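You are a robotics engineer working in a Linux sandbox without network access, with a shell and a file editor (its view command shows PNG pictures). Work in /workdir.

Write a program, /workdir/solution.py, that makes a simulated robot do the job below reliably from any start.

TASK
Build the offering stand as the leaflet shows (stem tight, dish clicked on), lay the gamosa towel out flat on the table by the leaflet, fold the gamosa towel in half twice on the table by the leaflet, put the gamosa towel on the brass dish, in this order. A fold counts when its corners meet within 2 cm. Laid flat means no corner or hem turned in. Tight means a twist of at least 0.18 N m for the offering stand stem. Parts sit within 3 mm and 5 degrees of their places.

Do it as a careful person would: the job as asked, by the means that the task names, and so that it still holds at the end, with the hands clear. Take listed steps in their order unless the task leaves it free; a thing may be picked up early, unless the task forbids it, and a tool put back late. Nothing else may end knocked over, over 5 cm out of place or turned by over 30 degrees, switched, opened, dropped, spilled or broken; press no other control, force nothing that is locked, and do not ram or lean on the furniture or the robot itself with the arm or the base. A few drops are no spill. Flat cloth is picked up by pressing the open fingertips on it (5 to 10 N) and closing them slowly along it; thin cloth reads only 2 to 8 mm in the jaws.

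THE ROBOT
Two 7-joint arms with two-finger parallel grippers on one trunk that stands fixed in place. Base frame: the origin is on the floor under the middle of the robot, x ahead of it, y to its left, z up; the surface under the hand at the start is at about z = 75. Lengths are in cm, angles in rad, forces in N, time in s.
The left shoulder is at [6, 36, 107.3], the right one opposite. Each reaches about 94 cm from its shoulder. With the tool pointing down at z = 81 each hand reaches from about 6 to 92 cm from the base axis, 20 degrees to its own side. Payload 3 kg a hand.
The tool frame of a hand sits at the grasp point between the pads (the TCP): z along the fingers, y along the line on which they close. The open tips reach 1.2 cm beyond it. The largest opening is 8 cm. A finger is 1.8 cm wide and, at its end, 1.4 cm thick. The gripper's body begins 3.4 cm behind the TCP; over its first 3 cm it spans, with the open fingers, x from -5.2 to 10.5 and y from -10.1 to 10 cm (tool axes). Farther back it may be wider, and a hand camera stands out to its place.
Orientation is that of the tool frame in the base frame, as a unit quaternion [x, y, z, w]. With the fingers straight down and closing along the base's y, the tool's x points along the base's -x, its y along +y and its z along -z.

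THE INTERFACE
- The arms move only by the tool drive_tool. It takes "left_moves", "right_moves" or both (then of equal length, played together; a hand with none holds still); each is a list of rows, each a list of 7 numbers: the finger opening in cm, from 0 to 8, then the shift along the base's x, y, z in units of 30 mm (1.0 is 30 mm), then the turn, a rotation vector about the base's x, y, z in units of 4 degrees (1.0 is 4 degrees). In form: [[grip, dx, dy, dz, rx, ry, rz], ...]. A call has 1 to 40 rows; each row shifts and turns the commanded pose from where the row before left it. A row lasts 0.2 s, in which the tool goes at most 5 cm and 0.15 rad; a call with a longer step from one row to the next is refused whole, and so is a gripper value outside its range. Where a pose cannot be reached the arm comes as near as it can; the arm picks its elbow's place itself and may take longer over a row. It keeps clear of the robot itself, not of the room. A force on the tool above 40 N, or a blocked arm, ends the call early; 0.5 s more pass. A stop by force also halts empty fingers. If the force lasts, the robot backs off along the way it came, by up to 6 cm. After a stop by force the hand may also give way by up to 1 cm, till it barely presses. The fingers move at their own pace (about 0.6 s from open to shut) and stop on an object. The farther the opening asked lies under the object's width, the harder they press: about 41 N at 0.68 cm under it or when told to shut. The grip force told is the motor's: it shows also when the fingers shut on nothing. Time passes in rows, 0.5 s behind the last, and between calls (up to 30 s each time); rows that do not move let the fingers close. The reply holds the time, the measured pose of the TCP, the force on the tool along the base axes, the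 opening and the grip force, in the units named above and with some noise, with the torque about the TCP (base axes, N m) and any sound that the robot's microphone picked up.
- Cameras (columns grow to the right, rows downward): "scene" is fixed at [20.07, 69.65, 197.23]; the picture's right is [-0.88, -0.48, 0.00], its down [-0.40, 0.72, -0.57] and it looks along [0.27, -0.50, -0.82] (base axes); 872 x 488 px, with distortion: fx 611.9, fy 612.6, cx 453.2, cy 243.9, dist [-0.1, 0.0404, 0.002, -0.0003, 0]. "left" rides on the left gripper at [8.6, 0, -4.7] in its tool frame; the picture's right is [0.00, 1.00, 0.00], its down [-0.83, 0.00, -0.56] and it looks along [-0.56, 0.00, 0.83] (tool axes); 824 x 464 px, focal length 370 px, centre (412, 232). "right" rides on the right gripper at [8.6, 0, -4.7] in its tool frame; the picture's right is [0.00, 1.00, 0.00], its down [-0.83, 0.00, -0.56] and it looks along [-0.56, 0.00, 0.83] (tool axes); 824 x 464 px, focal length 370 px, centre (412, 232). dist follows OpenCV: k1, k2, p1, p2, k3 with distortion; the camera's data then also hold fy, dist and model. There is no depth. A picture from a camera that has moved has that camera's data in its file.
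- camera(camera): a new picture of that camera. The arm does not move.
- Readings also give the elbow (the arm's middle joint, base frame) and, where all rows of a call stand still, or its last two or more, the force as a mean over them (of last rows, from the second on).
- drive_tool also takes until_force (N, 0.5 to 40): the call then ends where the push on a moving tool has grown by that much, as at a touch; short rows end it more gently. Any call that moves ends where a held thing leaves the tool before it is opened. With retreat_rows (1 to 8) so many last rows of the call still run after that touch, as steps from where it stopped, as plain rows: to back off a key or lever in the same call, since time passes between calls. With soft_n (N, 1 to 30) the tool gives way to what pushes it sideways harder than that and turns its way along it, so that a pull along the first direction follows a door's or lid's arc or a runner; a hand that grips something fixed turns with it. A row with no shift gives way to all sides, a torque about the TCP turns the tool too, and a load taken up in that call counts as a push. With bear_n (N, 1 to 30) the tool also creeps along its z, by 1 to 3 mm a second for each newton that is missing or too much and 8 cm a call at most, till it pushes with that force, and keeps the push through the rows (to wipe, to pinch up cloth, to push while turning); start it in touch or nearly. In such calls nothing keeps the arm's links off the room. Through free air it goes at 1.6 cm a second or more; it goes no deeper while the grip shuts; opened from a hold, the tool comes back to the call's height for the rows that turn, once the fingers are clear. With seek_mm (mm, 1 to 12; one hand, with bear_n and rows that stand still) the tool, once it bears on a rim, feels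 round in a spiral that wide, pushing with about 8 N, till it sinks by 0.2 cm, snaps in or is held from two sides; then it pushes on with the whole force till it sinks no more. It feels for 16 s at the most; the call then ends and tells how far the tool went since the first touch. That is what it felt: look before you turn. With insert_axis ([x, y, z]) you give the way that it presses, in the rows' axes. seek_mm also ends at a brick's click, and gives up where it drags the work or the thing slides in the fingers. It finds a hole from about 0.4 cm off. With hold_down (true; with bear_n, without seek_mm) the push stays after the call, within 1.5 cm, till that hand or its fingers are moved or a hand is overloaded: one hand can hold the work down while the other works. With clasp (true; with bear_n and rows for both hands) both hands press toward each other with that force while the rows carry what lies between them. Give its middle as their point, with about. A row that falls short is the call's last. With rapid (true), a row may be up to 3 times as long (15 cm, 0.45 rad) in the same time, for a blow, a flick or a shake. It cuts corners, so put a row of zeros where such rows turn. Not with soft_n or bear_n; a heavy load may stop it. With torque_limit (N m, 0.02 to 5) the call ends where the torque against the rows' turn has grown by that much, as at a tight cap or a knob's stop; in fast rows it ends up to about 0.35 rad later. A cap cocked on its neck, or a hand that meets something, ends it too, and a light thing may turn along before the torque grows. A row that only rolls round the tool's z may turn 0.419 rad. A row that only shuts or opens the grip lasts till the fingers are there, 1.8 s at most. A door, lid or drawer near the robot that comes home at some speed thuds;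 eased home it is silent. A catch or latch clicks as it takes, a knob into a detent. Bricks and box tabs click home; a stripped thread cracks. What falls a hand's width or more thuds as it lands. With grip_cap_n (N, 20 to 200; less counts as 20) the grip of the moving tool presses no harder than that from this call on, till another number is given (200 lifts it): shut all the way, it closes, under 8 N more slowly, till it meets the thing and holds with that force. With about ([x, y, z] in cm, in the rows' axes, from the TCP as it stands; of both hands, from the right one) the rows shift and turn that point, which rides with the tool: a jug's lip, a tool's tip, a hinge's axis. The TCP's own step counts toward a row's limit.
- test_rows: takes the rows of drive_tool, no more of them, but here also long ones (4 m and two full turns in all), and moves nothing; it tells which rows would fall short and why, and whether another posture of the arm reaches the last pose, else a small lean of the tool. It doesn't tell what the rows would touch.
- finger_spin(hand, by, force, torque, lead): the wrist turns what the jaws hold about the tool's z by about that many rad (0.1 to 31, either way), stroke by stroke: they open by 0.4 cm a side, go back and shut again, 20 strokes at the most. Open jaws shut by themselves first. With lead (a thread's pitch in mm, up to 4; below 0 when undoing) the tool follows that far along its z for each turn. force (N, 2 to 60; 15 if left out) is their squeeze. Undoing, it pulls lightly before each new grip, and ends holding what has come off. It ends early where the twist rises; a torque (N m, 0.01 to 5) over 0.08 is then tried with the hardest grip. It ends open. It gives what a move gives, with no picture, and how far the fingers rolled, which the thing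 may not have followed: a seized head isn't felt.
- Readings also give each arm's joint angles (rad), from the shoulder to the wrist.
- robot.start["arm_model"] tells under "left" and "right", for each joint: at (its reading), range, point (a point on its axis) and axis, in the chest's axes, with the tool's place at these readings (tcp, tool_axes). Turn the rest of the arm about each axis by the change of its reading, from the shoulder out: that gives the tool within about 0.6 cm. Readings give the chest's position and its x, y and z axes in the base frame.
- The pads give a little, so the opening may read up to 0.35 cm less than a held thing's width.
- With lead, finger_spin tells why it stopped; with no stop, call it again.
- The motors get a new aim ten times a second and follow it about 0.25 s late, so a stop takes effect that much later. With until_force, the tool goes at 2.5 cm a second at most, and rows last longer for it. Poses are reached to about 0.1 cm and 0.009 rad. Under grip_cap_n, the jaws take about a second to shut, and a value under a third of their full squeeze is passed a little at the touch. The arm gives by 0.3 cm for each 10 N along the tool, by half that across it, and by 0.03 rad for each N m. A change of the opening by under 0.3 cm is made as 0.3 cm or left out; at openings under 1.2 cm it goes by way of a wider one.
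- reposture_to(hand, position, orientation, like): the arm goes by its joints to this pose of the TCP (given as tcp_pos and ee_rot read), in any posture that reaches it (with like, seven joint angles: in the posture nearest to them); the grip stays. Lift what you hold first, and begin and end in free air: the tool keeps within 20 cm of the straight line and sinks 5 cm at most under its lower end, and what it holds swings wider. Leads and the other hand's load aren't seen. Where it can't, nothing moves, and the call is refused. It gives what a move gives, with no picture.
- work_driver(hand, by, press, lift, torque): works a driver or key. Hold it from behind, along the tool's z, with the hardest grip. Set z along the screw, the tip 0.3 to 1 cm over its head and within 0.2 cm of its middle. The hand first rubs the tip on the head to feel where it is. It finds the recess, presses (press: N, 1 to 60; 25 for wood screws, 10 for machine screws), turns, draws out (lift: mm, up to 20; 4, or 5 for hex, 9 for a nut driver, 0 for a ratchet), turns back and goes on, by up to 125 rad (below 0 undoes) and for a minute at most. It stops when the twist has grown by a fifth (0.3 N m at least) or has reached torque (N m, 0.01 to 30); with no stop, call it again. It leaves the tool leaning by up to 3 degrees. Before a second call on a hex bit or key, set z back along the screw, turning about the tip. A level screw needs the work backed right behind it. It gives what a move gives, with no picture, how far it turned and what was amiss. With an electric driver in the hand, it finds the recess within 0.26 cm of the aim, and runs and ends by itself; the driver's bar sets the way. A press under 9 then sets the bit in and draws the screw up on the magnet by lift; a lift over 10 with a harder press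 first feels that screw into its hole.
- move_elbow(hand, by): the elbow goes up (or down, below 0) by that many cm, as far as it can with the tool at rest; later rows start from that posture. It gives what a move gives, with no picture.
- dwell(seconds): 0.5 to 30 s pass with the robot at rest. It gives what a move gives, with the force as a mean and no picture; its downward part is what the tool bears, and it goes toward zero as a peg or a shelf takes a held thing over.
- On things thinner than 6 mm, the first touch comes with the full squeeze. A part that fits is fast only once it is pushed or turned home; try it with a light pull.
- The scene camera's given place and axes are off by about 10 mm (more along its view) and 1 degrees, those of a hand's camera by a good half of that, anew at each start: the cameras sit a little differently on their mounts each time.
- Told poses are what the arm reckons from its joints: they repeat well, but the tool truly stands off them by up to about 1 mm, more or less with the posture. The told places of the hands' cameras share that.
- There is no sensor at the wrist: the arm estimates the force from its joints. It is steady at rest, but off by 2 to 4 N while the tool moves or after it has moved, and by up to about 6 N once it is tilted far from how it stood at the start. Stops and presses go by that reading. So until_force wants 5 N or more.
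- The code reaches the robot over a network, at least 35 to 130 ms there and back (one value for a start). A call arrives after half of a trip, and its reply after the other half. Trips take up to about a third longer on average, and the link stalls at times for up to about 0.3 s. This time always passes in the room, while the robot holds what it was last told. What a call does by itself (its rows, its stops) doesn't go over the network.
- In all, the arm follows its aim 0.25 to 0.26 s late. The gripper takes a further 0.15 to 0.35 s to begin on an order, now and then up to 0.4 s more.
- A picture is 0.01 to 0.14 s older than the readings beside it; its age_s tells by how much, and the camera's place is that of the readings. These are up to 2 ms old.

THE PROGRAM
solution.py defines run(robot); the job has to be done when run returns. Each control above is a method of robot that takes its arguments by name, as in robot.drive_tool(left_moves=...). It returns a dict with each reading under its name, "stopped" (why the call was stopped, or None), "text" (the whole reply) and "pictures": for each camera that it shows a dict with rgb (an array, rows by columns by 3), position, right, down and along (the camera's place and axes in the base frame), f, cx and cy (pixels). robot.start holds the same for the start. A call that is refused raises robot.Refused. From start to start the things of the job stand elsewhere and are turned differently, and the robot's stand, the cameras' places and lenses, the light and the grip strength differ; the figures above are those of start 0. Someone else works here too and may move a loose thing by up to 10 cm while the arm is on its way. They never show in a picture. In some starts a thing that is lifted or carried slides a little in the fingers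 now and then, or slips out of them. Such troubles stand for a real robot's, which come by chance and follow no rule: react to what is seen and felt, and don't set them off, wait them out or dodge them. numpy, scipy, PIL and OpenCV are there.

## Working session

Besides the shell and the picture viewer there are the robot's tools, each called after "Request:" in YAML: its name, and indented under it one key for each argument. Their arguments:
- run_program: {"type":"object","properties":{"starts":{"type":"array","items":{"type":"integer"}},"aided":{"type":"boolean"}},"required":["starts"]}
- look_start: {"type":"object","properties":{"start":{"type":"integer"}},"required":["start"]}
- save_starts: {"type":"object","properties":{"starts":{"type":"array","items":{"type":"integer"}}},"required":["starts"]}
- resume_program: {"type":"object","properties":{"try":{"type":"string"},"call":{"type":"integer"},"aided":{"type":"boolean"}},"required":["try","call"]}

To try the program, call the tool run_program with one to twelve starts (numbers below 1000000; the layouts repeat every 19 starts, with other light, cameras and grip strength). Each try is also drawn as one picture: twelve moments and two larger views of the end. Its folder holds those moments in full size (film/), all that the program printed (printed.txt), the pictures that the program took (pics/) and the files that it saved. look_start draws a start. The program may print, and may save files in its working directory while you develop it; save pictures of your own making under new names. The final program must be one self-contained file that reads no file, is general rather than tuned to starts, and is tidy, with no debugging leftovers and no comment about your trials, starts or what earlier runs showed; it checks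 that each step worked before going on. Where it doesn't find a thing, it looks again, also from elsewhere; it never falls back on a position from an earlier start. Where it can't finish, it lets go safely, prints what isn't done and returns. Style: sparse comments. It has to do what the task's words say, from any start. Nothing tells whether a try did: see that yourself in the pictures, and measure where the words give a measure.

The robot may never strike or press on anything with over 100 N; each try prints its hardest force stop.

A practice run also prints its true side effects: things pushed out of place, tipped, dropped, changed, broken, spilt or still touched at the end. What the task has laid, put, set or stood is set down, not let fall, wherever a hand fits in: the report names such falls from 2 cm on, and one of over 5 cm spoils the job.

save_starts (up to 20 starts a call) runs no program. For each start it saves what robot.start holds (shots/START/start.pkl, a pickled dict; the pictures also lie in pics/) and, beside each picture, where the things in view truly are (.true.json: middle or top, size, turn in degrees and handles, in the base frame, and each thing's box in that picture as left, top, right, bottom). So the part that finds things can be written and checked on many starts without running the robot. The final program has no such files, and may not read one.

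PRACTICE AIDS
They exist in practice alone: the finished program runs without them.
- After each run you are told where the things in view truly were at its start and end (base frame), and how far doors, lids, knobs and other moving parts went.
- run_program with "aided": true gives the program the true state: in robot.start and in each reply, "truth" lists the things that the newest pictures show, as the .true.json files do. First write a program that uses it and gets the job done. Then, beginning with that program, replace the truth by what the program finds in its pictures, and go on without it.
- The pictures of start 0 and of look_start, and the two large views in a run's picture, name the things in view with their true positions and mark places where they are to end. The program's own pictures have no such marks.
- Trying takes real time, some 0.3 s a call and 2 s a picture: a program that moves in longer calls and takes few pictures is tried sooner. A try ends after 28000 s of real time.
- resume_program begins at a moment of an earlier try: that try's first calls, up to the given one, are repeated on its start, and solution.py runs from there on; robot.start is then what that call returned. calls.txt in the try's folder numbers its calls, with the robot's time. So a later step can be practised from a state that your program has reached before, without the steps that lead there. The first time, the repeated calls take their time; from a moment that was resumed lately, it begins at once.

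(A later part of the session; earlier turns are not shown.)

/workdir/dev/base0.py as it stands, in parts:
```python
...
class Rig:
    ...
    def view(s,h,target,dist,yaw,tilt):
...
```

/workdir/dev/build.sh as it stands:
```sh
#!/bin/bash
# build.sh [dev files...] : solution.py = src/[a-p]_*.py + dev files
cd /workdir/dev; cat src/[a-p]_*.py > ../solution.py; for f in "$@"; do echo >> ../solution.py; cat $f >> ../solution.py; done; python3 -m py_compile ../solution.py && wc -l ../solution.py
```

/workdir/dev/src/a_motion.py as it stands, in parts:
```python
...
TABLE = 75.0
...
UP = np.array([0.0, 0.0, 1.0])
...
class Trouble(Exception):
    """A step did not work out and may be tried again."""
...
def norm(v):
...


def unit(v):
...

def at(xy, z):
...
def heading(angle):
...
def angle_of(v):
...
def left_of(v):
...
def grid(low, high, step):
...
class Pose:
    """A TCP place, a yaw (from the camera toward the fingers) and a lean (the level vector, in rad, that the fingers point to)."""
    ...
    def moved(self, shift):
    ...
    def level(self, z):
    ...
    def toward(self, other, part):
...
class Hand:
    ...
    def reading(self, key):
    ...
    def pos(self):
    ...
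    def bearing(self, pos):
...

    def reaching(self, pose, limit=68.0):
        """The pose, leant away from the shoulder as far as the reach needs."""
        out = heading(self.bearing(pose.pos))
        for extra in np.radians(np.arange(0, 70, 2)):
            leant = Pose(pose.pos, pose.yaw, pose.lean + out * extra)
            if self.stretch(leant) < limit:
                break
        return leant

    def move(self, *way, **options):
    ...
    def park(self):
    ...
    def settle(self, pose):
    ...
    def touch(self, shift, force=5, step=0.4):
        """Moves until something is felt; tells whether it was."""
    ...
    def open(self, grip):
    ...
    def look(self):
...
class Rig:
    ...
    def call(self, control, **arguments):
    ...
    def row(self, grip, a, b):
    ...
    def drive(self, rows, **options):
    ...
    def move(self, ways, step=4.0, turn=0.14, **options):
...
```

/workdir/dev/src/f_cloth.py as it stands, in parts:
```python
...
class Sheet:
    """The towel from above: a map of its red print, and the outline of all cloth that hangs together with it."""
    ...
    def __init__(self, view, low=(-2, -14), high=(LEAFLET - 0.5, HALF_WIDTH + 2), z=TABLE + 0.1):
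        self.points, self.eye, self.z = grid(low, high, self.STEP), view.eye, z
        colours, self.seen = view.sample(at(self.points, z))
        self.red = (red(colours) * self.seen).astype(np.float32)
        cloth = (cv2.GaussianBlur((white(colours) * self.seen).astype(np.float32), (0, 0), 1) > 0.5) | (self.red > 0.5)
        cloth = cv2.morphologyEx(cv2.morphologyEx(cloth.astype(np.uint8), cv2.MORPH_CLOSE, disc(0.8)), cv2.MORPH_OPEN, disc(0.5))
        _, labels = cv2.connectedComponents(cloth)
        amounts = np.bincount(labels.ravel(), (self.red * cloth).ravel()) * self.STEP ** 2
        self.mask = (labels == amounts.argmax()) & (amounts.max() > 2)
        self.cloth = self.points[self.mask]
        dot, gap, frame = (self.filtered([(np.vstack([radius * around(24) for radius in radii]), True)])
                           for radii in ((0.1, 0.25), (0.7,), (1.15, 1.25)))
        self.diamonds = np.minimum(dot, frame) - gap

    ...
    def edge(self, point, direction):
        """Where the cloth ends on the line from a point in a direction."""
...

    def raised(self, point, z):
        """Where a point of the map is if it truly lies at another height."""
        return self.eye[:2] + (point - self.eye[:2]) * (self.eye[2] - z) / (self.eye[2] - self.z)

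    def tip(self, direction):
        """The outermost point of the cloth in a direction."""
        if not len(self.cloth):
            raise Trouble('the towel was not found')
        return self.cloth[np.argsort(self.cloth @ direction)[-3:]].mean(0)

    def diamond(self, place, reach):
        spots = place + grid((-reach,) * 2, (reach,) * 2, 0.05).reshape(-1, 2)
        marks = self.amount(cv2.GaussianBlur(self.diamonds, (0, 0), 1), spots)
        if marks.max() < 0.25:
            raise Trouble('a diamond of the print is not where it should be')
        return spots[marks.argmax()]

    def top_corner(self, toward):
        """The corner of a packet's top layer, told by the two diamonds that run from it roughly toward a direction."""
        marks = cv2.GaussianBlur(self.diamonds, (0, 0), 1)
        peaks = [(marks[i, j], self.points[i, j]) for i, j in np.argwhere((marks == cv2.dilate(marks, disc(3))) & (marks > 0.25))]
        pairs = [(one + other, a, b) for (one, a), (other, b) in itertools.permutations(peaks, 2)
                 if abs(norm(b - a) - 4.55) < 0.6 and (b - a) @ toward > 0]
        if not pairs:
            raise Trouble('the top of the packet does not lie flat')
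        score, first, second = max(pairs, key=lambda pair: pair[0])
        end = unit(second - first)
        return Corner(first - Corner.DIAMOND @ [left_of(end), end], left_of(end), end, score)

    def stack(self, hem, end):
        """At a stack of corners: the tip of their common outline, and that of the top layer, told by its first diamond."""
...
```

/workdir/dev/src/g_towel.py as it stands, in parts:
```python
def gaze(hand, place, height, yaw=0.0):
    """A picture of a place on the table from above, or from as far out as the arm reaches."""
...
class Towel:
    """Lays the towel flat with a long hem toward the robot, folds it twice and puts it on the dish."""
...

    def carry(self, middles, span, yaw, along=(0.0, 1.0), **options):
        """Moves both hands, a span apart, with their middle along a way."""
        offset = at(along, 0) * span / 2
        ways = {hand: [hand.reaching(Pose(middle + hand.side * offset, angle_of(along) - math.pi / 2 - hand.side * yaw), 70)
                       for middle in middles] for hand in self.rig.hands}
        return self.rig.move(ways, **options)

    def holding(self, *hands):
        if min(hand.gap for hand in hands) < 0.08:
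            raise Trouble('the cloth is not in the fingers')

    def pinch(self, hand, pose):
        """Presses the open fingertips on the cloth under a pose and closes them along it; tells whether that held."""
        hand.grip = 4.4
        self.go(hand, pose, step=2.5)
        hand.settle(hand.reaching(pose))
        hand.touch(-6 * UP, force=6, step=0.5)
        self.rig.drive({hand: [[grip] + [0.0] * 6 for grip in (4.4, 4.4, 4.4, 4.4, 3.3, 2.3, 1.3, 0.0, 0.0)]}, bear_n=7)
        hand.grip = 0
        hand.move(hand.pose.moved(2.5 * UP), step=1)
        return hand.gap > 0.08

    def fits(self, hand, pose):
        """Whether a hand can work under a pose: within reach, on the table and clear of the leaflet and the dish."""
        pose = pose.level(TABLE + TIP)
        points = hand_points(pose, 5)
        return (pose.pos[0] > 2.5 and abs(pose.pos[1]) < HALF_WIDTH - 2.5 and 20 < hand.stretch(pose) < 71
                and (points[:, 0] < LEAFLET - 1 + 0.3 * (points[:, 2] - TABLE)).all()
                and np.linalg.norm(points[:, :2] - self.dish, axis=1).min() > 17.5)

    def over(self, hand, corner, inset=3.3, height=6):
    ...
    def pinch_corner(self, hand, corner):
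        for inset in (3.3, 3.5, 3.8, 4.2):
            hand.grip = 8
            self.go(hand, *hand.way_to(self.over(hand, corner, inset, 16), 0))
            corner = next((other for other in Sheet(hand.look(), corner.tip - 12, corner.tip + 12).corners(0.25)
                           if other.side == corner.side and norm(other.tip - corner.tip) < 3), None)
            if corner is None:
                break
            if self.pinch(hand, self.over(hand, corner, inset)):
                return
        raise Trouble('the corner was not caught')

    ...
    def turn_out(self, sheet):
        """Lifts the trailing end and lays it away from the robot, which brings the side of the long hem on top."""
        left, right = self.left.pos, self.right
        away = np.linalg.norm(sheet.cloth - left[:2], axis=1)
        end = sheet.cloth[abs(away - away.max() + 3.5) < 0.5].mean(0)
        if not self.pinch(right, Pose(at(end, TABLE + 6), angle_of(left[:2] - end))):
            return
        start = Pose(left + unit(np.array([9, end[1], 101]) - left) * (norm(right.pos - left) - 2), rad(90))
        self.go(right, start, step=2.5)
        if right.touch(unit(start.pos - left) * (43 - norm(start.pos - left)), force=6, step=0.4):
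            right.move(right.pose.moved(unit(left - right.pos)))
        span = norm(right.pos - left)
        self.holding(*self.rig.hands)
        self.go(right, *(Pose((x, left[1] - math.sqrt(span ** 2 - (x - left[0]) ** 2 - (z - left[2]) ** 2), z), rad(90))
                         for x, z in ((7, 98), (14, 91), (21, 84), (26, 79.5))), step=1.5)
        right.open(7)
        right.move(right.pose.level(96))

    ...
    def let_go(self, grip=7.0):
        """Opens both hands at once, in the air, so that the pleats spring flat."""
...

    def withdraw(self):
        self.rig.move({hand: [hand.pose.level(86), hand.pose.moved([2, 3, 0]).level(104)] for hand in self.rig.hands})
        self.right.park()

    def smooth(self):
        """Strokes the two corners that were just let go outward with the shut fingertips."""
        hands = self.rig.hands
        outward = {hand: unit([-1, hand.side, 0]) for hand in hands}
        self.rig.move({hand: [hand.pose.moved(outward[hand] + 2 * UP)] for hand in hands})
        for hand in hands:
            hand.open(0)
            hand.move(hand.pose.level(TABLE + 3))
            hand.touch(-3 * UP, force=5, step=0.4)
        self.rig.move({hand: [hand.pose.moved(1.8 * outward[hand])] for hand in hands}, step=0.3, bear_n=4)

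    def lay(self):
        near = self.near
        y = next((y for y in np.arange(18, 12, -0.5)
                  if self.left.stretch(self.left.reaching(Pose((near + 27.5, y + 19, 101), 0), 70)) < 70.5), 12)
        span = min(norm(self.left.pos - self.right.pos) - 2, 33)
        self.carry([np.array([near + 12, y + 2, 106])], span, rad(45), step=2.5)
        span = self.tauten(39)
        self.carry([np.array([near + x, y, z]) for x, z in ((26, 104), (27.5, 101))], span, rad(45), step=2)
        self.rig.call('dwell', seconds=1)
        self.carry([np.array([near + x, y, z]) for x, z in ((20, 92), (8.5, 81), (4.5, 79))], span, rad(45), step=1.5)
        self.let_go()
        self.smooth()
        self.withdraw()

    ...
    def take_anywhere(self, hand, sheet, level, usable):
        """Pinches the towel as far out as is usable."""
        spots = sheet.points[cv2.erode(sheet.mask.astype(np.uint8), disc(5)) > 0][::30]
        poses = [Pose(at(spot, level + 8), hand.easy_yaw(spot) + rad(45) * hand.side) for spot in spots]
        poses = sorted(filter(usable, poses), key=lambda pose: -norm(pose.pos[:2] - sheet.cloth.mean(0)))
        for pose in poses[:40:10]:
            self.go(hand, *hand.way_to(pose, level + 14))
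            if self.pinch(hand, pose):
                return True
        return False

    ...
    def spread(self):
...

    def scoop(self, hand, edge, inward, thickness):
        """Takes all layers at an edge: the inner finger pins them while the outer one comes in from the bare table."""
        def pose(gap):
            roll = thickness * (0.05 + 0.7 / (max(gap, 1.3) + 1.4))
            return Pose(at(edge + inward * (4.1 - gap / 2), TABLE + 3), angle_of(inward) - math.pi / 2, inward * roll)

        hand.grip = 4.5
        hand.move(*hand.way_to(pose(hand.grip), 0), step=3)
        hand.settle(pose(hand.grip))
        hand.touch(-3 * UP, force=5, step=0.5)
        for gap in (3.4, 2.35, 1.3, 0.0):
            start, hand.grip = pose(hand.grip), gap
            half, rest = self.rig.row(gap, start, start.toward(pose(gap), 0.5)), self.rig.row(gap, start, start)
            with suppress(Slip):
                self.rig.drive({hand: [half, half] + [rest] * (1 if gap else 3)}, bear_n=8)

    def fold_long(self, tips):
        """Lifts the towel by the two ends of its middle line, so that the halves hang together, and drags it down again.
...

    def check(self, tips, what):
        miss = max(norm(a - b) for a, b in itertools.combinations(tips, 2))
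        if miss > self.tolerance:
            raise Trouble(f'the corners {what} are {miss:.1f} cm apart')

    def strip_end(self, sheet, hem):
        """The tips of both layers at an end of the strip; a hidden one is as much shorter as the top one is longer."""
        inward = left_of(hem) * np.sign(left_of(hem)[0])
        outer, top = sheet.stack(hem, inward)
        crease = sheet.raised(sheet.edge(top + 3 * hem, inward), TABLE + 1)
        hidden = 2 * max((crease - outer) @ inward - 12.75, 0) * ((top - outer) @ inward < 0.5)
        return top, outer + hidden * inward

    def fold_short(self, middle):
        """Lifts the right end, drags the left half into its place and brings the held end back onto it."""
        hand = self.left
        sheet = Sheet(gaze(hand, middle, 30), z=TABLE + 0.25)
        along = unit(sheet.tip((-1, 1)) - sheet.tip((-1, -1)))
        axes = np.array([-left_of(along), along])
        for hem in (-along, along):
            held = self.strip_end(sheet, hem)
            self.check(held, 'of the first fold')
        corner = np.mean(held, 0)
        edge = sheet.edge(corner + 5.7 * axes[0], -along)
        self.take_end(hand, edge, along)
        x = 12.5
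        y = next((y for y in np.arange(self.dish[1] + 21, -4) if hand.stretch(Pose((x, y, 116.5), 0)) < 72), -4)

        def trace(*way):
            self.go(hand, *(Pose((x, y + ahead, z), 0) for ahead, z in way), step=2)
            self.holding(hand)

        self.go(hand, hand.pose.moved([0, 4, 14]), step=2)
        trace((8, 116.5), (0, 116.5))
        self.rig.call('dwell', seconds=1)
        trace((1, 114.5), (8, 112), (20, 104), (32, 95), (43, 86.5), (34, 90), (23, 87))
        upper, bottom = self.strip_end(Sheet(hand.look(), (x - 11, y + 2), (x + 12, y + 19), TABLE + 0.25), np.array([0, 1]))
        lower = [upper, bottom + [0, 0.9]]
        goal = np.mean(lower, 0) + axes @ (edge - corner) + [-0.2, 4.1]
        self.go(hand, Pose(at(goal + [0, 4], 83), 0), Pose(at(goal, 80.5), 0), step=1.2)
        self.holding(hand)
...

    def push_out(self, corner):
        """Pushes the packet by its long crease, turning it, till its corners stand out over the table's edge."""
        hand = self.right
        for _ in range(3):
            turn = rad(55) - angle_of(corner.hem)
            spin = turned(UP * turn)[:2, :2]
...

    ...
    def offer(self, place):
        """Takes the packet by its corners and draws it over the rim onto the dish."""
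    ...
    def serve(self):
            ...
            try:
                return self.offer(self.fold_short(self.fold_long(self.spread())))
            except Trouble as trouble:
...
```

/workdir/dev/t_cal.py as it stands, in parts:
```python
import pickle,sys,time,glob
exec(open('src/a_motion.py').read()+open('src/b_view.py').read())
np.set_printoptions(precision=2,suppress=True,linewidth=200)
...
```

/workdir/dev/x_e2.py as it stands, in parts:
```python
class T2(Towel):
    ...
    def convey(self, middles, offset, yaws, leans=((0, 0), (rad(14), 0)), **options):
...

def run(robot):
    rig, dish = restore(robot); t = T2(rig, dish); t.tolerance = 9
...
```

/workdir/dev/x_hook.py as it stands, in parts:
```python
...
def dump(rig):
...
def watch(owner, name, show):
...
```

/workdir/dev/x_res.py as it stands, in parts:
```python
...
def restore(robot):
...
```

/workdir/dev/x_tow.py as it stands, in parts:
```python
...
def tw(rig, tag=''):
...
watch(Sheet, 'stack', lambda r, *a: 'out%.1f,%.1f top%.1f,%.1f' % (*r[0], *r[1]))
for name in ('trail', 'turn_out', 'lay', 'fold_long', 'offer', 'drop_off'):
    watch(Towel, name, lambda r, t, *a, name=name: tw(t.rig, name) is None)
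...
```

Request:
resume_program:
  try: "061_start100"
  call: 262
  aided: true

```text
start 100: the program ran to its end; ended at 486 s after 24 calls; force stops 0; side effects: none; picture: runs/094_start100/film.png
truly, at the start (base frame, cm): offering stand foot middle [61.0, -39.9, 80.3], turned -91.0 degrees; petal ring middle [43.5, -27.0, 75.6], turned 20.0 degrees; silver collar middle [43.2, -37.3, 76.0], turned -3.0 degrees; offering stand stem middle [45.6, -47.0, 77.5], turned -105.0 degrees; brass dish middle [59.0, -14.0, 76.7], turned -90.0 degrees; gamosa towel middle [52.5, 16.8, 76.9], its own corners [[46.2, 20.7, 76.1], [46.1, 7.8, 78.3], [55.0, 2.1, 76.1], [58.4, 21.9, 75.1]], 28% lying open; table by the leaflet top [59.5, -10.0, 75.0], turned -90.0 degrees; brass dish top [59.0, -14.0, 76.5], turned -90.0 degrees
truly, at the end (base frame, cm): offering stand foot middle [61.0, -40.3, 80.3], turned -83.0 degrees; brass dish middle [61.0, -40.3, 91.7], turned -123.0 degrees; gamosa towel middle [54.3, 4.2, 75.2], its own corners [[67.9, -5.7, 75.1], [67.0, -5.2, 75.1], [40.6, -5.2, 75.1], [41.3, -6.2, 75.2]], 52% lying open; table by the leaflet top [59.5, -10.0, 75.0], turned -90.0 degrees; brass dish top [61.0, -40.3, 91.5], turned -123.0 degrees; offering stand leaflet middle [85.0, -10.0, 88.3], turned -90.0 degrees
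<2.4,-3.0L37:0.93 3.8,38.5R-43:0.92 30.1,36.9L-137:0.85 28.9,-4.2R135:0.83> 0.22 0.27 [26.6  16.46 78.62] [ 5.97 17.59 78.66] span 20.7 [ 2.2 -1.4  1.9] [ 0.  -0.2 -2.2] [-0.34 -1.07  1.54] [ 1.26  0.12 -2.1 ] 
 W13 hang 30.2,-4.9,77.9 29.2,-3.1,78.1 3.1,-5.0,77.6 3.8,-5.7,77.6 0.07 98.4  PAIRS 1.0 2.1 
 W15 laid 30.4,3.9,75.1 29.5,4.3,75.1 3.1,4.2,75.1 3.8,3.2,75.2 0.47 80.3  PAIRS 1.0 1.2 
 W23 fold1 30.4,3.8,75.1 29.5,4.3,75.1 3.1,4.3,75.1 3.8,3.3,75.2 0.52 76.7  PAIRS 1.0 1.2
```

```bash
cd /workdir/dev; S=1 python3 t_v.py 094 1 1
```

```text
(no output)
```

View /workdir/tmp/a.png

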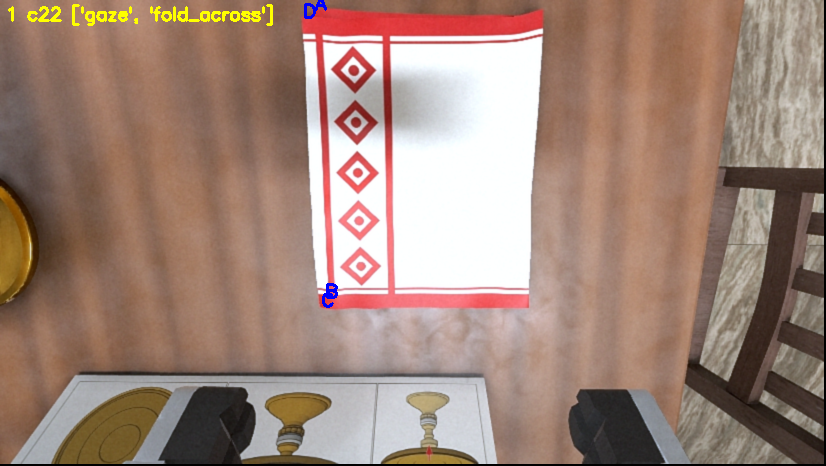

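```bash
cd /workdir/dev; python3 - <<'E'
s=open('x_e2.py').read()
a=s.index("def run(robot):")
s=s[:a]+'''    def scoop2(self, edges, inward, thickness):
        def pose(hand, gap):
            roll = thickness * (0.05 + 0.7 / (max(gap, 1.3) + 1.4))
            return hand.reaching(Pose(at(edges[hand] + inward * (4.1 - gap / 2), TABLE + 3), angle_of(inward) - hand.side * math.pi / 2, inward * roll), 71)

        hands, gap = self.rig.hands, 4.5
        for hand in hands:
            hand.grip = gap
        self.rig.move({hand: [pose(hand, gap).moved([0, 8 * hand.side, 0]).level(hand.pos[2]), pose(hand, gap).moved([0, 0, 3]), pose(hand, gap)] for hand in hands}, step=3)
        for hand in hands:
            hand.settle(pose(hand, gap))
            hand.touch(-3 * UP, force=5, step=0.5)
        for before, gap in itertools.pairwise((gap, 3.4, 2.35, 1.3, 0.0)):
            rows = {}
            for hand in hands:
                start, hand.grip = pose(hand, before), gap
                rows[hand] = [self.rig.row(gap, start, start.toward(pose(hand, gap), 0.5))] * 2 + [[gap] + [0.0] * 6] * (1 if gap else 3)
            with suppress(Slip):
                self.rig.drive(rows, bear_n=8)
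        self.rig.move({hand: [hand.pose.moved(2.5 * UP)] for hand in hands}, step=1)
        print('gaps', self.left.gap, self.right.gap, self.left.pos, self.right.pos, end=' ')

    def fold_along(self, middle):
        left, right = hands = self.rig.hands
        sheet = Sheet(gaze(left, middle, 36), z=TABLE + 0.25)
        across = unit(sheet.tip((1, -1)) - sheet.tip((-1, -1)))
        outer, top = sheet.stack(left_of(across), across)
        edges = {hand: sheet.edge(outer + reach * left_of(across) + 3 * across, -across) for hand, reach in zip(hands, (17.2, 3.8))}
        along = unit(edges[left] - edges[right])
        print('edges', edges[left], edges[right], end=' ')
        self.scoop2(edges, -left_of(along), 0.22)
        self.holding(*hands); tw(self.rig, 'scooped')
        span = norm(left.pos - right.pos)
        middle = (left.pos + right.pos) / 2
        x, y = self.near - 1, 11
        self.carry([at(middle + [5, 0, 0], 88), at(middle + [5, 0, 0], 100.5)], span, rad(90) * 0 + 0, along, step=1.5) if 0 else None
        yaws, leans = (-rad(90), rad(90)), ((0, 0),) * 2
        self.convey([at(middle + [5, 0, 0], 88), at(middle + [5, 0, 0], 100.5)], span * along, [yaw + angle_of(along) - rad(90) for yaw in yaws], leans, step=1.5)
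        self.convey([np.array([x, y, 100.5])], (0, span), yaws, leans, step=1.5)
        self.rig.call('dwell', seconds=1); tw(self.rig, 'hang'); print(left.gap, right.gap, left.force, right.force, end=' ')
        self.convey([np.array([x + a, y, z]) for a, z in ((1, 98), (8, 94), (16, 88.5), (24, 84), (17, 84.5))], (0, span), yaws, leans, step=1)
        self.holding(*hands); tw(self.rig, 'landed')
        sheet = Sheet(right.look(), (x, y - 17), (x + 15, y + 3), TABLE + 0.25); left.look()
        low = np.mean(sheet.stack(np.array([0, 1]), np.array([1, 0])), 0)
        goal = low + [4.1, 3.8 + span / 2]
        self.convey([at(goal + [3, 0], 82.5), at(goal, 80.5)], (0, span), yaws, leans, step=1)
        self.holding(*hands); tw(self.rig, 'over'); right.look(); left.look()
        self.let_go()
        self.rig.move({hand: [hand.pose.level(86), hand.pose.moved([0, 12 * hand.side, 0]).level(104)] for hand in hands})
        right.park()
        gaze(left, goal + [3, 0], 26); tw(self.rig, 'packet')

def run(robot):
    rig, dish = restore(robot); t = T2(rig, dish); t.tolerance = 9
    try:
        t.fold_along(np.array([t.near + 13, 13]))
    except Trouble as e: print('TROUBLE', e); tw(rig)
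    finally: dump(rig)
'''
s=s.replace("        self.carry([at(middle + [5, 0, 0], 88), at(middle + [5, 0, 0], 100.5)], span, rad(90) * 0 + 0, along, step=1.5) if 0 else None\n","")
open('x_e2.py','w').write(s)
E
python3 --version; tail -3 ../runs/094_start100/calls.txt
./build.sh x_hook.py x_res.py x_tow.py x_e2.py
```

```text
Python 3.13.15
284 485.6 s drive_tool
285 485.7 s camera
286 485.9 s camera
1730 ../solution.py
```

Request:
resume_program:
  try: "094_start100"
  call: 286
  aided: true

```text
start 100: the program ran to its end; ended at 503 s after 13 calls; force stops 1, the hardest at 40 N; side effects: xo towel is still touched; picture: runs/095_start100/film.png
truly, at the start (base frame, cm): offering stand foot middle [61.0, -39.9, 80.3], turned -91.0 degrees; petal ring middle [43.5, -27.0, 75.6], turned 20.0 degrees; silver collar middle [43.2, -37.3, 76.0], turned -3.0 degrees; offering stand stem middle [45.6, -47.0, 77.5], turned -105.0 degrees; brass dish middle [59.0, -14.0, 76.7], turned -90.0 degrees; gamosa towel middle [52.5, 16.8, 76.9], its own corners [[46.2, 20.7, 76.1], [46.1, 7.8, 78.3], [55.0, 2.1, 76.1], [58.4, 21.9, 75.1]], 28% lying open; table by the leaflet top [59.5, -10.0, 75.0], turned -90.0 degrees; brass dish top [59.0, -14.0, 76.5], turned -90.0 degrees
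truly, at the end (base frame, cm): offering stand foot middle [61.0, -40.3, 80.3], turned -83.0 degrees; brass dish middle [61.0, -40.3, 91.7], turned -123.0 degrees; gamosa towel middle [54.3, 4.2, 75.3], its own corners [[67.7, -5.6, 75.1], [66.8, -5.2, 75.1], [42.8, -5.0, 75.1], [41.9, -5.8, 76.4]], 48% lying open; table by the leaflet top [59.5, -10.0, 75.0], turned -90.0 degrees; brass dish top [61.0, -40.3, 91.5], turned -123.0 degrees; offering stand leaflet middle [85.0, -10.0, 88.3], turned -90.0 degrees
out3.3,3.2 top4.0,3.2 edges [ 3.61 20.41] [3.26 7.  ] 
  !call 11 the arm met something [('l', [6.4, 20.3, 76.4], 2.11), ('r', [6.1, 7.0, 76.4], 2.38)] []
TROUBLE the arm met something

 W12  30.2,3.9,75.1 29.3,4.3,75.1 5.3,4.5,75.1 4.4,3.7,76.4 0.48 76.9  PAIRS 1.0 1.8
```

```bash
cd /workdir/dev; python3 - <<'E'
s=open('x_e2.py').read()
s=s.replace("""            with suppress(Slip):
                self.rig.drive(rows, bear_n=8)
""","""            try:
                with suppress(Slip):
                    self.rig.drive(rows, bear_n=8)
            finally: print('\\n', gap, self.rig.state['stopped'], [(h.pos, h.gap, h.force, h.reading('grip_force')) for h in hands])
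""").replace("""            hand.touch(-3 * UP, force=5, step=0.5)
        for before""","""            hand.touch(-3 * UP, force=5, step=0.5); print(hand.pos, hand.force)
        for before""").replace("print('TROUBLE', e); tw(rig)","print('TROUBLE', e, rig.state['text']); tw(rig); rig.left.look(); rig.right.look()")
open('x_e2.py','w').write(s)
E
./build.sh x_hook.py x_res.py x_tow.py x_e2.py
```

```text
1732 ../solution.py
```

Request:
resume_program:
  try: "094_start100"
  call: 286
  aided: true

```text
start 100: the program ran to its end; ended at 539 s after 35 calls; force stops 0; side effects: none; picture: runs/096_start100/film.png
truly, at the start (base frame, cm): offering stand foot middle [61.0, -39.9, 80.3], turned -91.0 degrees; petal ring middle [43.5, -27.0, 75.6], turned 20.0 degrees; silver collar middle [43.2, -37.3, 76.0], turned -3.0 degrees; offering stand stem middle [45.6, -47.0, 77.5], turned -105.0 degrees; brass dish middle [59.0, -14.0, 76.7], turned -90.0 degrees; gamosa towel middle [52.5, 16.8, 76.9], its own corners [[46.2, 20.7, 76.1], [46.1, 7.8, 78.3], [55.0, 2.1, 76.1], [58.4, 21.9, 75.1]], 28% lying open; table by the leaflet top [59.5, -10.0, 75.0], turned -90.0 degrees; brass dish top [59.0, -14.0, 76.5], turned -90.0 degrees
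truly, at the end (base frame, cm): offering stand foot middle [61.0, -40.3, 80.3], turned -83.0 degrees; brass dish middle [61.0, -40.3, 91.7], turned -123.0 degrees; gamosa towel middle [50.8, 1.8, 75.5], its own corners [[45.2, -9.0, 75.1], [45.0, -8.1, 75.3], [43.7, -6.3, 75.1], [43.9, -7.3, 75.9]], 27% lying open; table by the leaflet top [59.5, -10.0, 75.0], turned -90.0 degrees; brass dish top [61.0, -40.3, 91.5], turned -123.0 degrees; offering stand leaflet middle [85.0, -10.0, 88.3], turned -90.0 degrees; jar lid middle [100.0, -10.0, 86.1], turned 102.0 degrees
out3.3,3.2 top4.0,3.2 edges [ 3.62 20.41] [3.26 7.  ] [ 5.48 20.38 76.36] [-0.4 -1.1  2.3]
[ 5.19  7.01 76.42] [ 0.3 -1.7  0.3]

 3.4 None [(array([ 6.12, 20.31, 76.35]), 3.38, array([-1.9,  0.9,  8.3]), 0.0), (array([ 5.67,  6.93, 76.39]), 3.37, array([-0.8, -1.7,  2.4]), 0.0)]

 2.35 None [(array([ 6.64, 20.31, 76.36]), 2.29, array([ 0.8, -1.3,  7.8]), 0.2), (array([ 6.22,  6.93, 76.4 ]), 2.36, array([-1.8, -1.7,  6. ]), 0.0)]

 1.3 None [(array([ 7.02, 20.32, 76.39]), 1.3, array([ 0.8, -1.5,  7.5]), 1.1), (array([ 6.78,  6.94, 76.42]), 1.26, array([-2.2, -1.3,  8.2]), 0.0)]

 0.0 None [(array([ 7.79, 20.27, 76.41]), 0.7, array([-1.37, -2.63,  7.27]), 27.2), (array([ 7.39,  6.96, 76.45]), 0.54, array([-1.92, -0.89,  7.89]), 8.3)]
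gaps 0.52 0.5 [ 7.71 20.29 78.74] [ 7.38  6.87 78.54] 
 W14 scooped 30.3,3.9,75.1 29.4,4.4,75.1 6.7,4.8,76.6 6.3,3.6,77.4 0.45 79.3  PAIRS 1.0 1.5 
 W18 hang 3.5,1.4,75.8 2.4,2.1,76.0 1.8,2.2,98.6 1.5,1.0,99.4 0.06 101.0  PAIRS 1.3 1.5 0.52 0.5 [ 0.18 -1.82  1.2 ] [ 1.71 -0.08 -1.47] 
 W20 landed 7.6,0.5,75.1 7.5,1.4,75.3 18.8,2.2,82.6 18.4,1.0,83.4 0.3 85.0  PAIRS 0.9 1.5 out7.4,0.6 top7.4,1.5 
 W24 over 7.7,0.5,75.1 7.6,1.4,75.3 10.9,2.8,78.5 10.5,1.6,79.4 0.26 81.1  SPREAD 3.9/5.2 
 W34 packet 7.7,0.5,75.1 7.5,1.4,75.3 6.2,3.2,75.1 6.4,2.2,75.9 0.27 77.7  SPREAD 3.1/3.1
```

```bash
cd /workdir/dev; S=.8 python3 t_v.py 096 2
```

```text
(no output)
```

View /workdir/tmp/a.png

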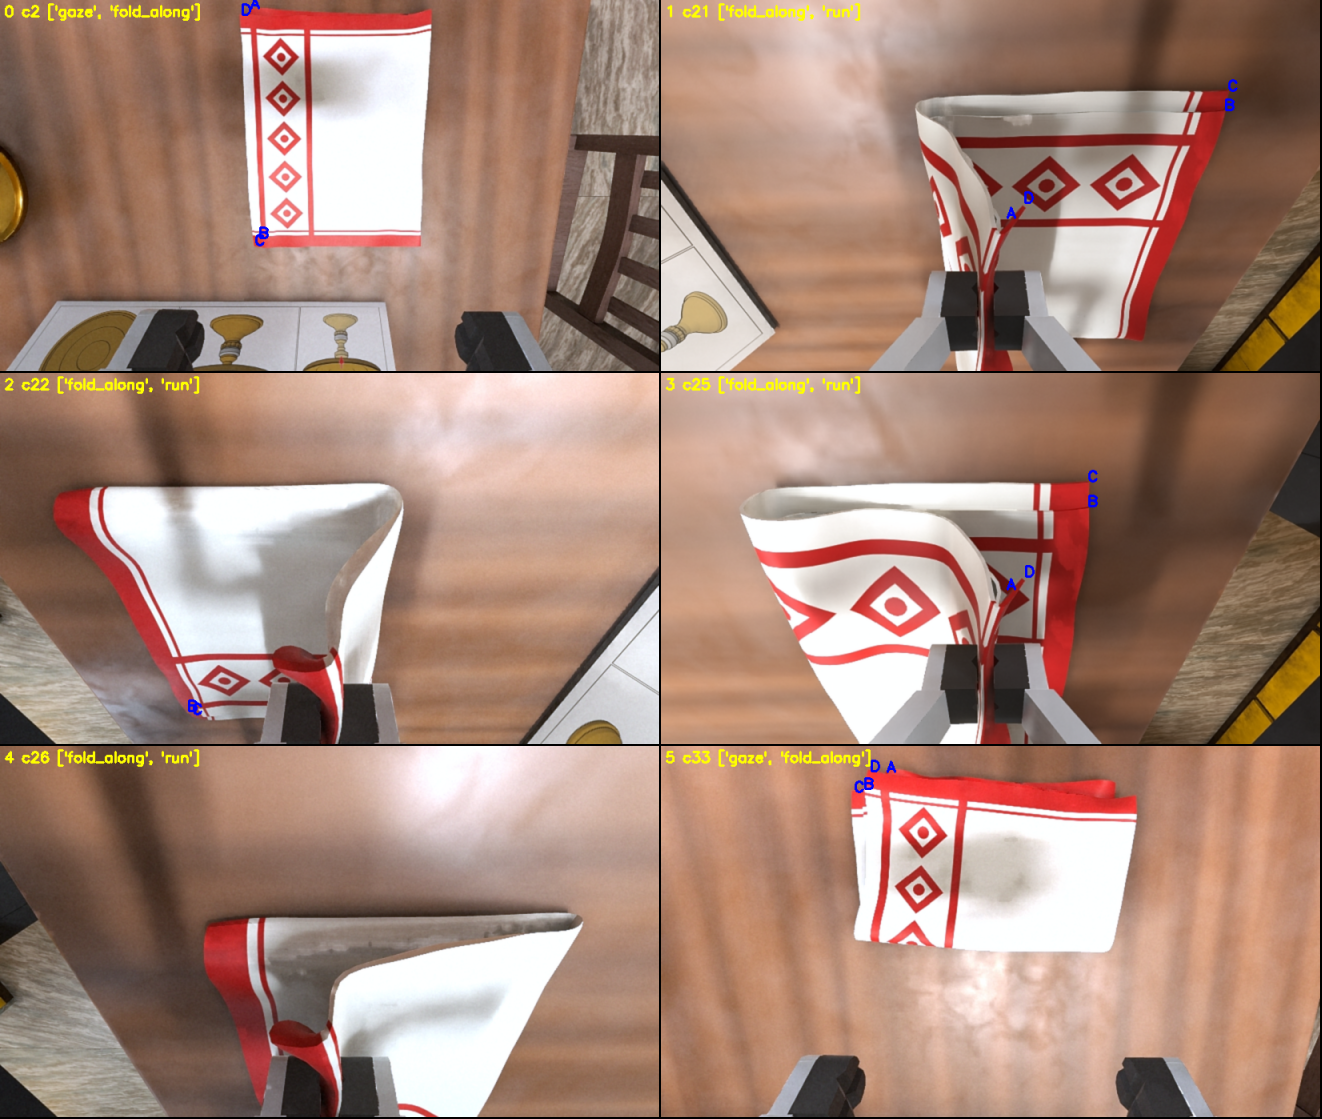

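```bash
cd /workdir/dev; ST=.06 python3 t_z.py 096 3 0:0,-2,32,28,75.25 1:0,-2,32,28,75.25 2:0,-2,32,28,75.25 3:0,-2,32,28,75.25 4:0,-2,32,28,75.25 5:0,-2,32,28,75.45
```

```text
(no output)
```

View /workdir/tmp/a.png

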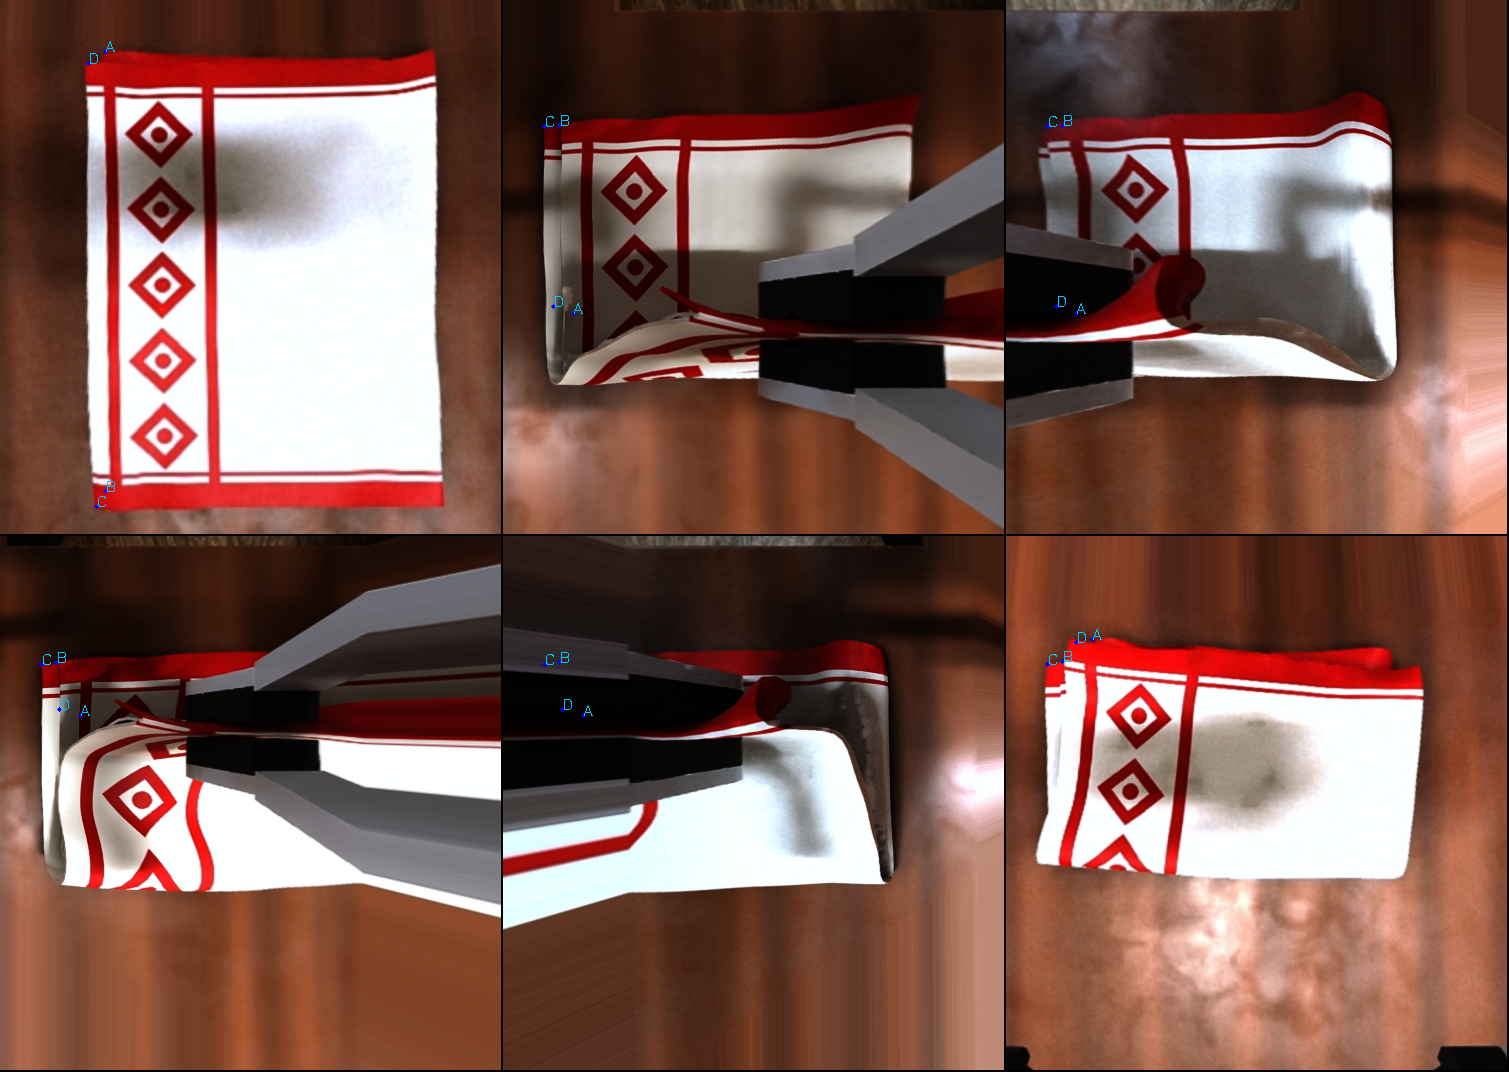

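```bash
cd /workdir/dev; cp src/g_towel.py ../tmp/g_towel_090.py
python3 - <<'E'
import re
s=open('src/a_motion.py').read()
s=s.replace('''    def reaching(self, pose, limit=68.0):
        """The pose, leant away from the shoulder as far as the reach needs."""
        out = heading(self.bearing(pose.pos))
''','''    def reaching(self, pose, limit=68.0, out=None):
        """The pose, leant away from the shoulder or in a given direction as far as the reach needs."""
        out = heading(self.bearing(pose.pos)) if out is None else out
''')
open('src/a_motion.py','w').write(s)

s=open('src/g_towel.py').read()
def swap(start,end,new):
    global s
    a=s.index(start); b=s.index(end,a); s=s[:a]+new+s[b:]
swap("    def carry(","    def holding(",'''    def carry(self, middles, apart, yaw, **options):
        """Moves the hands side by side along a way of their middle, their cameras turned outward by yaw."""
        square = angle_of(apart) - math.pi / 2
        self.rig.move({hand: [hand.reaching(Pose(middle + hand.side * at(apart, 0) / 2, square - hand.side * yaw), 70) for middle in middles]
                       for hand in self.rig.hands}, **options)

    def in_line(self, middle, apart):
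        """Poses for the left hand beyond the right one, which leans back to keep the wrists apart."""
        out = unit(apart)
        far = self.left.reaching(Pose(middle + at(apart, 0) / 2, angle_of(out)), 70, out)
        near = self.right.reaching(Pose(middle - at(apart, 0) / 2, far.yaw, far.lean + rad(14) * out), 70.5)
        return {self.left: far, self.right: near}

''')
swap("    def pinch(","    def fits(",'''    def pinch(self, poses):
        """Presses open fingertips on the cloth under their poses and closes them along it; tells whether that held."""
        for hand, pose in poses.items():
            hand.grip = 4.4
            hand.move(pose, step=2.5)
            hand.settle(pose)
            hand.touch(-6 * UP, force=6, step=0.5)
            hand.grip = 0
        self.rig.drive({hand: [[grip] + [0.0] * 6 for grip in (4.4, 4.4, 4.4, 4.4, 3.3, 2.3, 1.3, 0.0, 0.0)] for hand in poses}, bear_n=7)
        self.rig.move({hand: [hand.pose.moved(2.5 * UP)] for hand in poses}, step=1)
        return min(hand.gap for hand in poses) > 0.08

''')
s=s.replace("self.pinch(hand, self.over(hand, corner, inset))","self.pinch({hand: self.over(hand, corner, inset)})")
s=s.replace("self.pinch(right, Pose(at(end, TABLE + 6), angle_of(left[:2] - end)))","self.pinch({right: right.reaching(Pose(at(end, TABLE + 6), angle_of(left[:2] - end)), 71)})")
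s=s.replace("self.pinch(hand, pose):","self.pinch({hand: pose}):")
s=s.replace("self.carry([np.array([near + 12, y + 2, 106])], span,","self.carry([np.array([near + 12, y + 2, 106])], (0, span),")
s=s.replace("((26, 104), (27.5, 101))], span,","((26, 104), (27.5, 101))], (0, span),").replace("(4.5, 79))], span,","(4.5, 79))], (0, span),")
swap("    def withdraw(","    def smooth(",'''    def withdraw(self):
        self.rig.move({hand: [hand.pose.level(86), hand.reaching(hand.pose.moved([0, 3 if hand.side > 0 else -12, 0]).level(104), 70)]
                       for hand in self.rig.hands})
        self.right.park()

''')
swap("    def scoop(","    def push_out(",'''    def check(self, tips, what):
        miss = max(norm(a - b) for a, b in itertools.combinations(tips, 2))
        if miss > self.tolerance:
            raise Trouble(f'the corners {what} are {miss:.1f} cm apart')

    def fold_across(self, tips):
        """Lifts the towel by the middles of its long hems, so that the halves hang together, and drags it down again.

        The right half comes to lie on top and slides out a little on the way, so it is given less.
        """
        hands, x = self.rig.hands, self.near + 13

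        def trace(*way):
            poses = [self.in_line(middle, apart) for middle, apart in way]
            self.rig.move({hand: [pair[hand] for pair in poses] for hand in hands}, step=1.2)
            self.holding(*hands)

        apart = unit(tips[2] + tips[3] - tips[0] - tips[1]) * (self.WIDTH - 5.6)
        middle = np.mean(tips, 0) - 0.4 * unit(left_of(apart))
        poses = self.in_line(at(middle, TABLE + 4), apart)
        self.rig.move({hand: [hand.reaching(pose.moved([0, 15 * hand.side, 0]).level(105)), hand.reaching(pose.moved([0, 8 * hand.side, 3]))]
                       for hand, pose in poses.items()})
        if not self.pinch(poses):
            raise Trouble('the middle of the towel was not caught')
        apart = (self.left.pos - self.right.pos)[:2]
        square = np.array([norm(apart), 0])
        trace((at(middle, 98), apart), (np.array([x, -5, 98]), square))
        self.rig.call('dwell', seconds=1)
        trace(*((np.array([x, y, z]), square) for y, z in ((-4, 95.5), (3, 92), (11, 86), (19, 81.5), (21.5, 80))))
        self.let_go(4)
        self.withdraw()
        return np.array([x, 13])

    def scoop(self, edges, inward, thickness):
        """Takes all layers at an edge: the inner fingers pin them while the outer ones come in from the bare table."""
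        def pose(hand, gap):
            roll = thickness * (0.05 + 0.7 / (max(gap, 1.3) + 1.4))
            return Pose(at(edges[hand] + inward * (4.1 - gap / 2), TABLE + 3), angle_of(inward) - hand.side * math.pi / 2, inward * roll)

        gaps = 4.5, 3.4, 2.35, 1.3, 0.0
        starts = {hand: pose(hand, gaps[0]) for hand in edges}
        self.left.grip = self.right.grip = gaps[0]
        self.rig.move({hand: [hand.reaching(start.moved([0, 8 * hand.side, 0]).level(104)), start.moved(3 * UP)] for hand, start in starts.items()})
        for hand, start in starts.items():
            hand.settle(start)
            hand.touch(-3 * UP, force=5, step=0.5)
        for before, gap in zip(gaps, gaps[1:]):
            rows = {hand: [self.rig.row(gap, pose(hand, before), pose(hand, before).toward(pose(hand, gap), 0.5))] * 2
                    + [[gap] + [0.0] * 6] * (1 if gap else 3) for hand in edges}
            with suppress(Trouble):
                self.rig.drive(rows, bear_n=8)
        self.left.grip = self.right.grip = 0
        self.rig.move({hand: [hand.pose.moved(2.5 * UP)] for hand in edges}, step=1)

    def pair(self, sheet, hem, end):
        """The tips of both layers at a corner of the first fold; a hidden one is as much shorter as the top one is longer."""
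        outer, top = sheet.stack(hem, end)
        hidden = 2 * max((sheet.edge(top + 3 * end, hem) - outer) @ hem - 20.5, 0) * ((top - outer) @ hem < 0.5)
        self.check([top, outer + hidden * hem], 'of the first fold')
        return outer, top, outer + hidden * hem

    def take_hem(self, middle):
        """Scoops up the near hem at both ends; tells how its tips lie from the right hand, along the hem and the end."""
        for thickness in (0.22, 0.28, 0.16):
            sheet = Sheet(gaze(self.left, middle, 36), z=TABLE + 0.25)
            end = unit(sheet.tip((1, -1)) - sheet.tip((-1, -1)))
            self.pair(sheet, left_of(end), -end)
            tips = np.array(self.pair(sheet, left_of(end), end))
            edges = {hand: sheet.edge(tips[0] + reach * left_of(end) + 3 * end, -end) for hand, reach in zip(self.rig.hands, (17.4, 4))}
            hem = unit(edges[self.left] - edges[self.right])
            self.scoop(edges, -left_of(hem), thickness)
            if min(self.left.gap, self.right.gap) > 0.34:
                return (tips - edges[self.right]) @ np.array([hem, -left_of(hem)]).T - [0, 4.1]
            self.let_go()
            self.withdraw()
        raise Trouble('a layer stayed on the table')

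    def fold_along(self, middle):
        """Lifts the doubled towel by its near hem, drags the far half into its place and brings the hem back onto it."""
        left, right = self.rig.hands
        held = self.take_hem(middle)
        middle, apart = (left.pos + right.pos) / 2 + [5, 0, 0], (left.pos - right.pos)[:2]
        x, y, span = self.near - 1, 11, norm(apart)
        self.carry([at(middle, 88), at(middle, 100.5)], apart, rad(90), step=1.5)
        self.carry([np.array([x, y, 100.5])], (0, span), rad(90), step=1.5)
        self.rig.call('dwell', seconds=1)
        self.carry([np.array([x + ahead, y, z]) for ahead, z in ((1, 98), (8, 94), (16, 88.5), (24, 84), (17, 84.5))], (0, span), rad(90), step=1)
        self.holding(left, right)
        sheet = Sheet(right.look(), (x, y - 17), (x + 12, y + 6), TABLE + 0.25)
        lower = sheet.stack(np.array([0, 1]), np.array([1, 0]))
        hem = unit(np.subtract(*(sheet.edge(lower[0] + [3, reach], np.array([-1, 0])) for reach in (13, 2))))
        axes = np.array([hem, -left_of(hem)])
        goal = lower[0] - held[0] @ axes + span / 2 * hem
        self.carry([at(goal + 3 * axes[1], 82.5), at(goal, 80.5)], span * hem, rad(90), step=1)
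        self.holding(left, right)
        self.let_go()
        self.withdraw()
        place = lower[0] + [10.3, 6.6] @ axes
        top = Sheet(gaze(left, place - [2, 4], 26), place - 16, place + 16, TABLE + 0.4).top_corner((1, 0)).tip
        self.check([*lower, top, top + (held[2] - held[1]) @ axes], 'of the second fold')
        left.park()
        return place

''')
s=s.replace("self.fold_short(self.fold_long(self.spread()))","self.fold_along(self.fold_across(self.spread()))")
open('src/g_towel.py','w').write(s)

s=open('src/f_cloth.py').read()
swap("    def raised(","    def tip(",""); swap("    def diamond(","    def top_corner(","")
s=s.replace("self.points, self.eye, self.z = grid(low, high, self.STEP), view.eye, z","self.points = grid(low, high, self.STEP)")
open('src/f_cloth.py','w').write(s)

s=open('x_tow.py').read()
s=s[:s.index("for name in ('trail'")]+'''for name in ('trail', 'turn_out', 'lay', 'fold_across', 'offer', 'drop_off'):
    watch(Towel, name, lambda r, t, *a, name=name: tw(t.rig, name) is None)
watch(Towel, 'pinch', lambda r, t, hs: 'p' + '/'.join('%.2f' % h.gap for h in hs))
watch(Towel, 'scoop', lambda r, t, hs, *a: 's' + '/'.join('%.2f' % h.gap for h in hs))
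watch(Sheet, 'top_corner', lambda r, *a: 'tc%.1f,%.1f@%.0f:%.2f' % (*r.tip, math.degrees(angle_of(r.hem)), r.score))
watch(Towel, 'clamp', lambda r, t, *a: 'c%.2f' % t.right.gap)
_chk = Towel.check
def _check(self, tips, what):
    print('chk%.1f' % max(norm(a - b) for a, b in itertools.combinations(tips, 2)), end=' ')
    if 'second' in what: tw(self.rig, 'packet')
    return _chk(self, tips, what)
Towel.check = _check
'''
open('x_tow.py','w').write(s)
E
cat > x_e1.py <<'E'
def run(robot):
    rig, dish = restore(robot); t = Towel(rig, dish); t.tolerance = 9
    try:
        t.offer(t.fold_along(t.fold_across(t.spread())))
    except Trouble as e: print('TROUBLE', e); tw(rig)
    finally: dump(rig)
E
./build.sh x_hook.py x_res.py x_tow.py x_e1.py
```

```text
1636 ../solution.py
```

Request:
resume_program:
  try: "061_start100"
  call: 262
  aided: true

```text
start 100: the program ran to its end; ended at 489 s after 24 calls; force stops 0; side effects: none; picture: runs/097_start100/film.png
truly, at the start (base frame, cm): offering stand foot middle [61.0, -39.9, 80.3], turned -91.0 degrees; petal ring middle [43.5, -27.0, 75.6], turned 20.0 degrees; silver collar middle [43.2, -37.3, 76.0], turned -3.0 degrees; offering stand stem middle [45.6, -47.0, 77.5], turned -105.0 degrees; brass dish middle [59.0, -14.0, 76.7], turned -90.0 degrees; gamosa towel middle [52.5, 16.8, 76.9], its own corners [[46.2, 20.7, 76.1], [46.1, 7.8, 78.3], [55.0, 2.1, 76.1], [58.4, 21.9, 75.1]], 28% lying open; table by the leaflet top [59.5, -10.0, 75.0], turned -90.0 degrees; brass dish top [59.0, -14.0, 76.5], turned -90.0 degrees
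truly, at the end (base frame, cm): offering stand foot middle [61.0, -40.3, 80.3], turned -83.0 degrees; brass dish middle [61.0, -40.3, 91.7], turned -123.0 degrees; gamosa towel middle [54.2, 4.1, 75.3], its own corners [[69.6, -3.6, 75.1], [65.3, -6.8, 75.1], [38.8, -4.9, 75.1], [43.0, -6.4, 75.1]], 53% lying open; table by the leaflet top [59.5, -10.0, 75.0], turned -90.0 degrees; brass dish top [61.0, -40.3, 91.5], turned -123.0 degrees; offering stand leaflet middle [85.0, -10.0, 88.3], turned -90.0 degrees
<2.4,-3.0L37:0.93 3.8,38.5R-43:0.92 30.1,36.9L-137:0.85 28.9,-4.2R135:0.83> p0.22/0.23 
 W20 fold_across 32.1,5.9,75.1 27.8,2.7,75.1 1.3,4.6,75.1 5.5,3.1,75.1 0.53 77.0  out31.7,5.6 top31.7,5.6 chk0.0 TROUBLE the top corner does not lie flat

 W23  32.1,5.9,75.1 27.8,2.7,75.1 1.3,4.6,75.1 5.5,3.1,75.1 0.53 77.0
```

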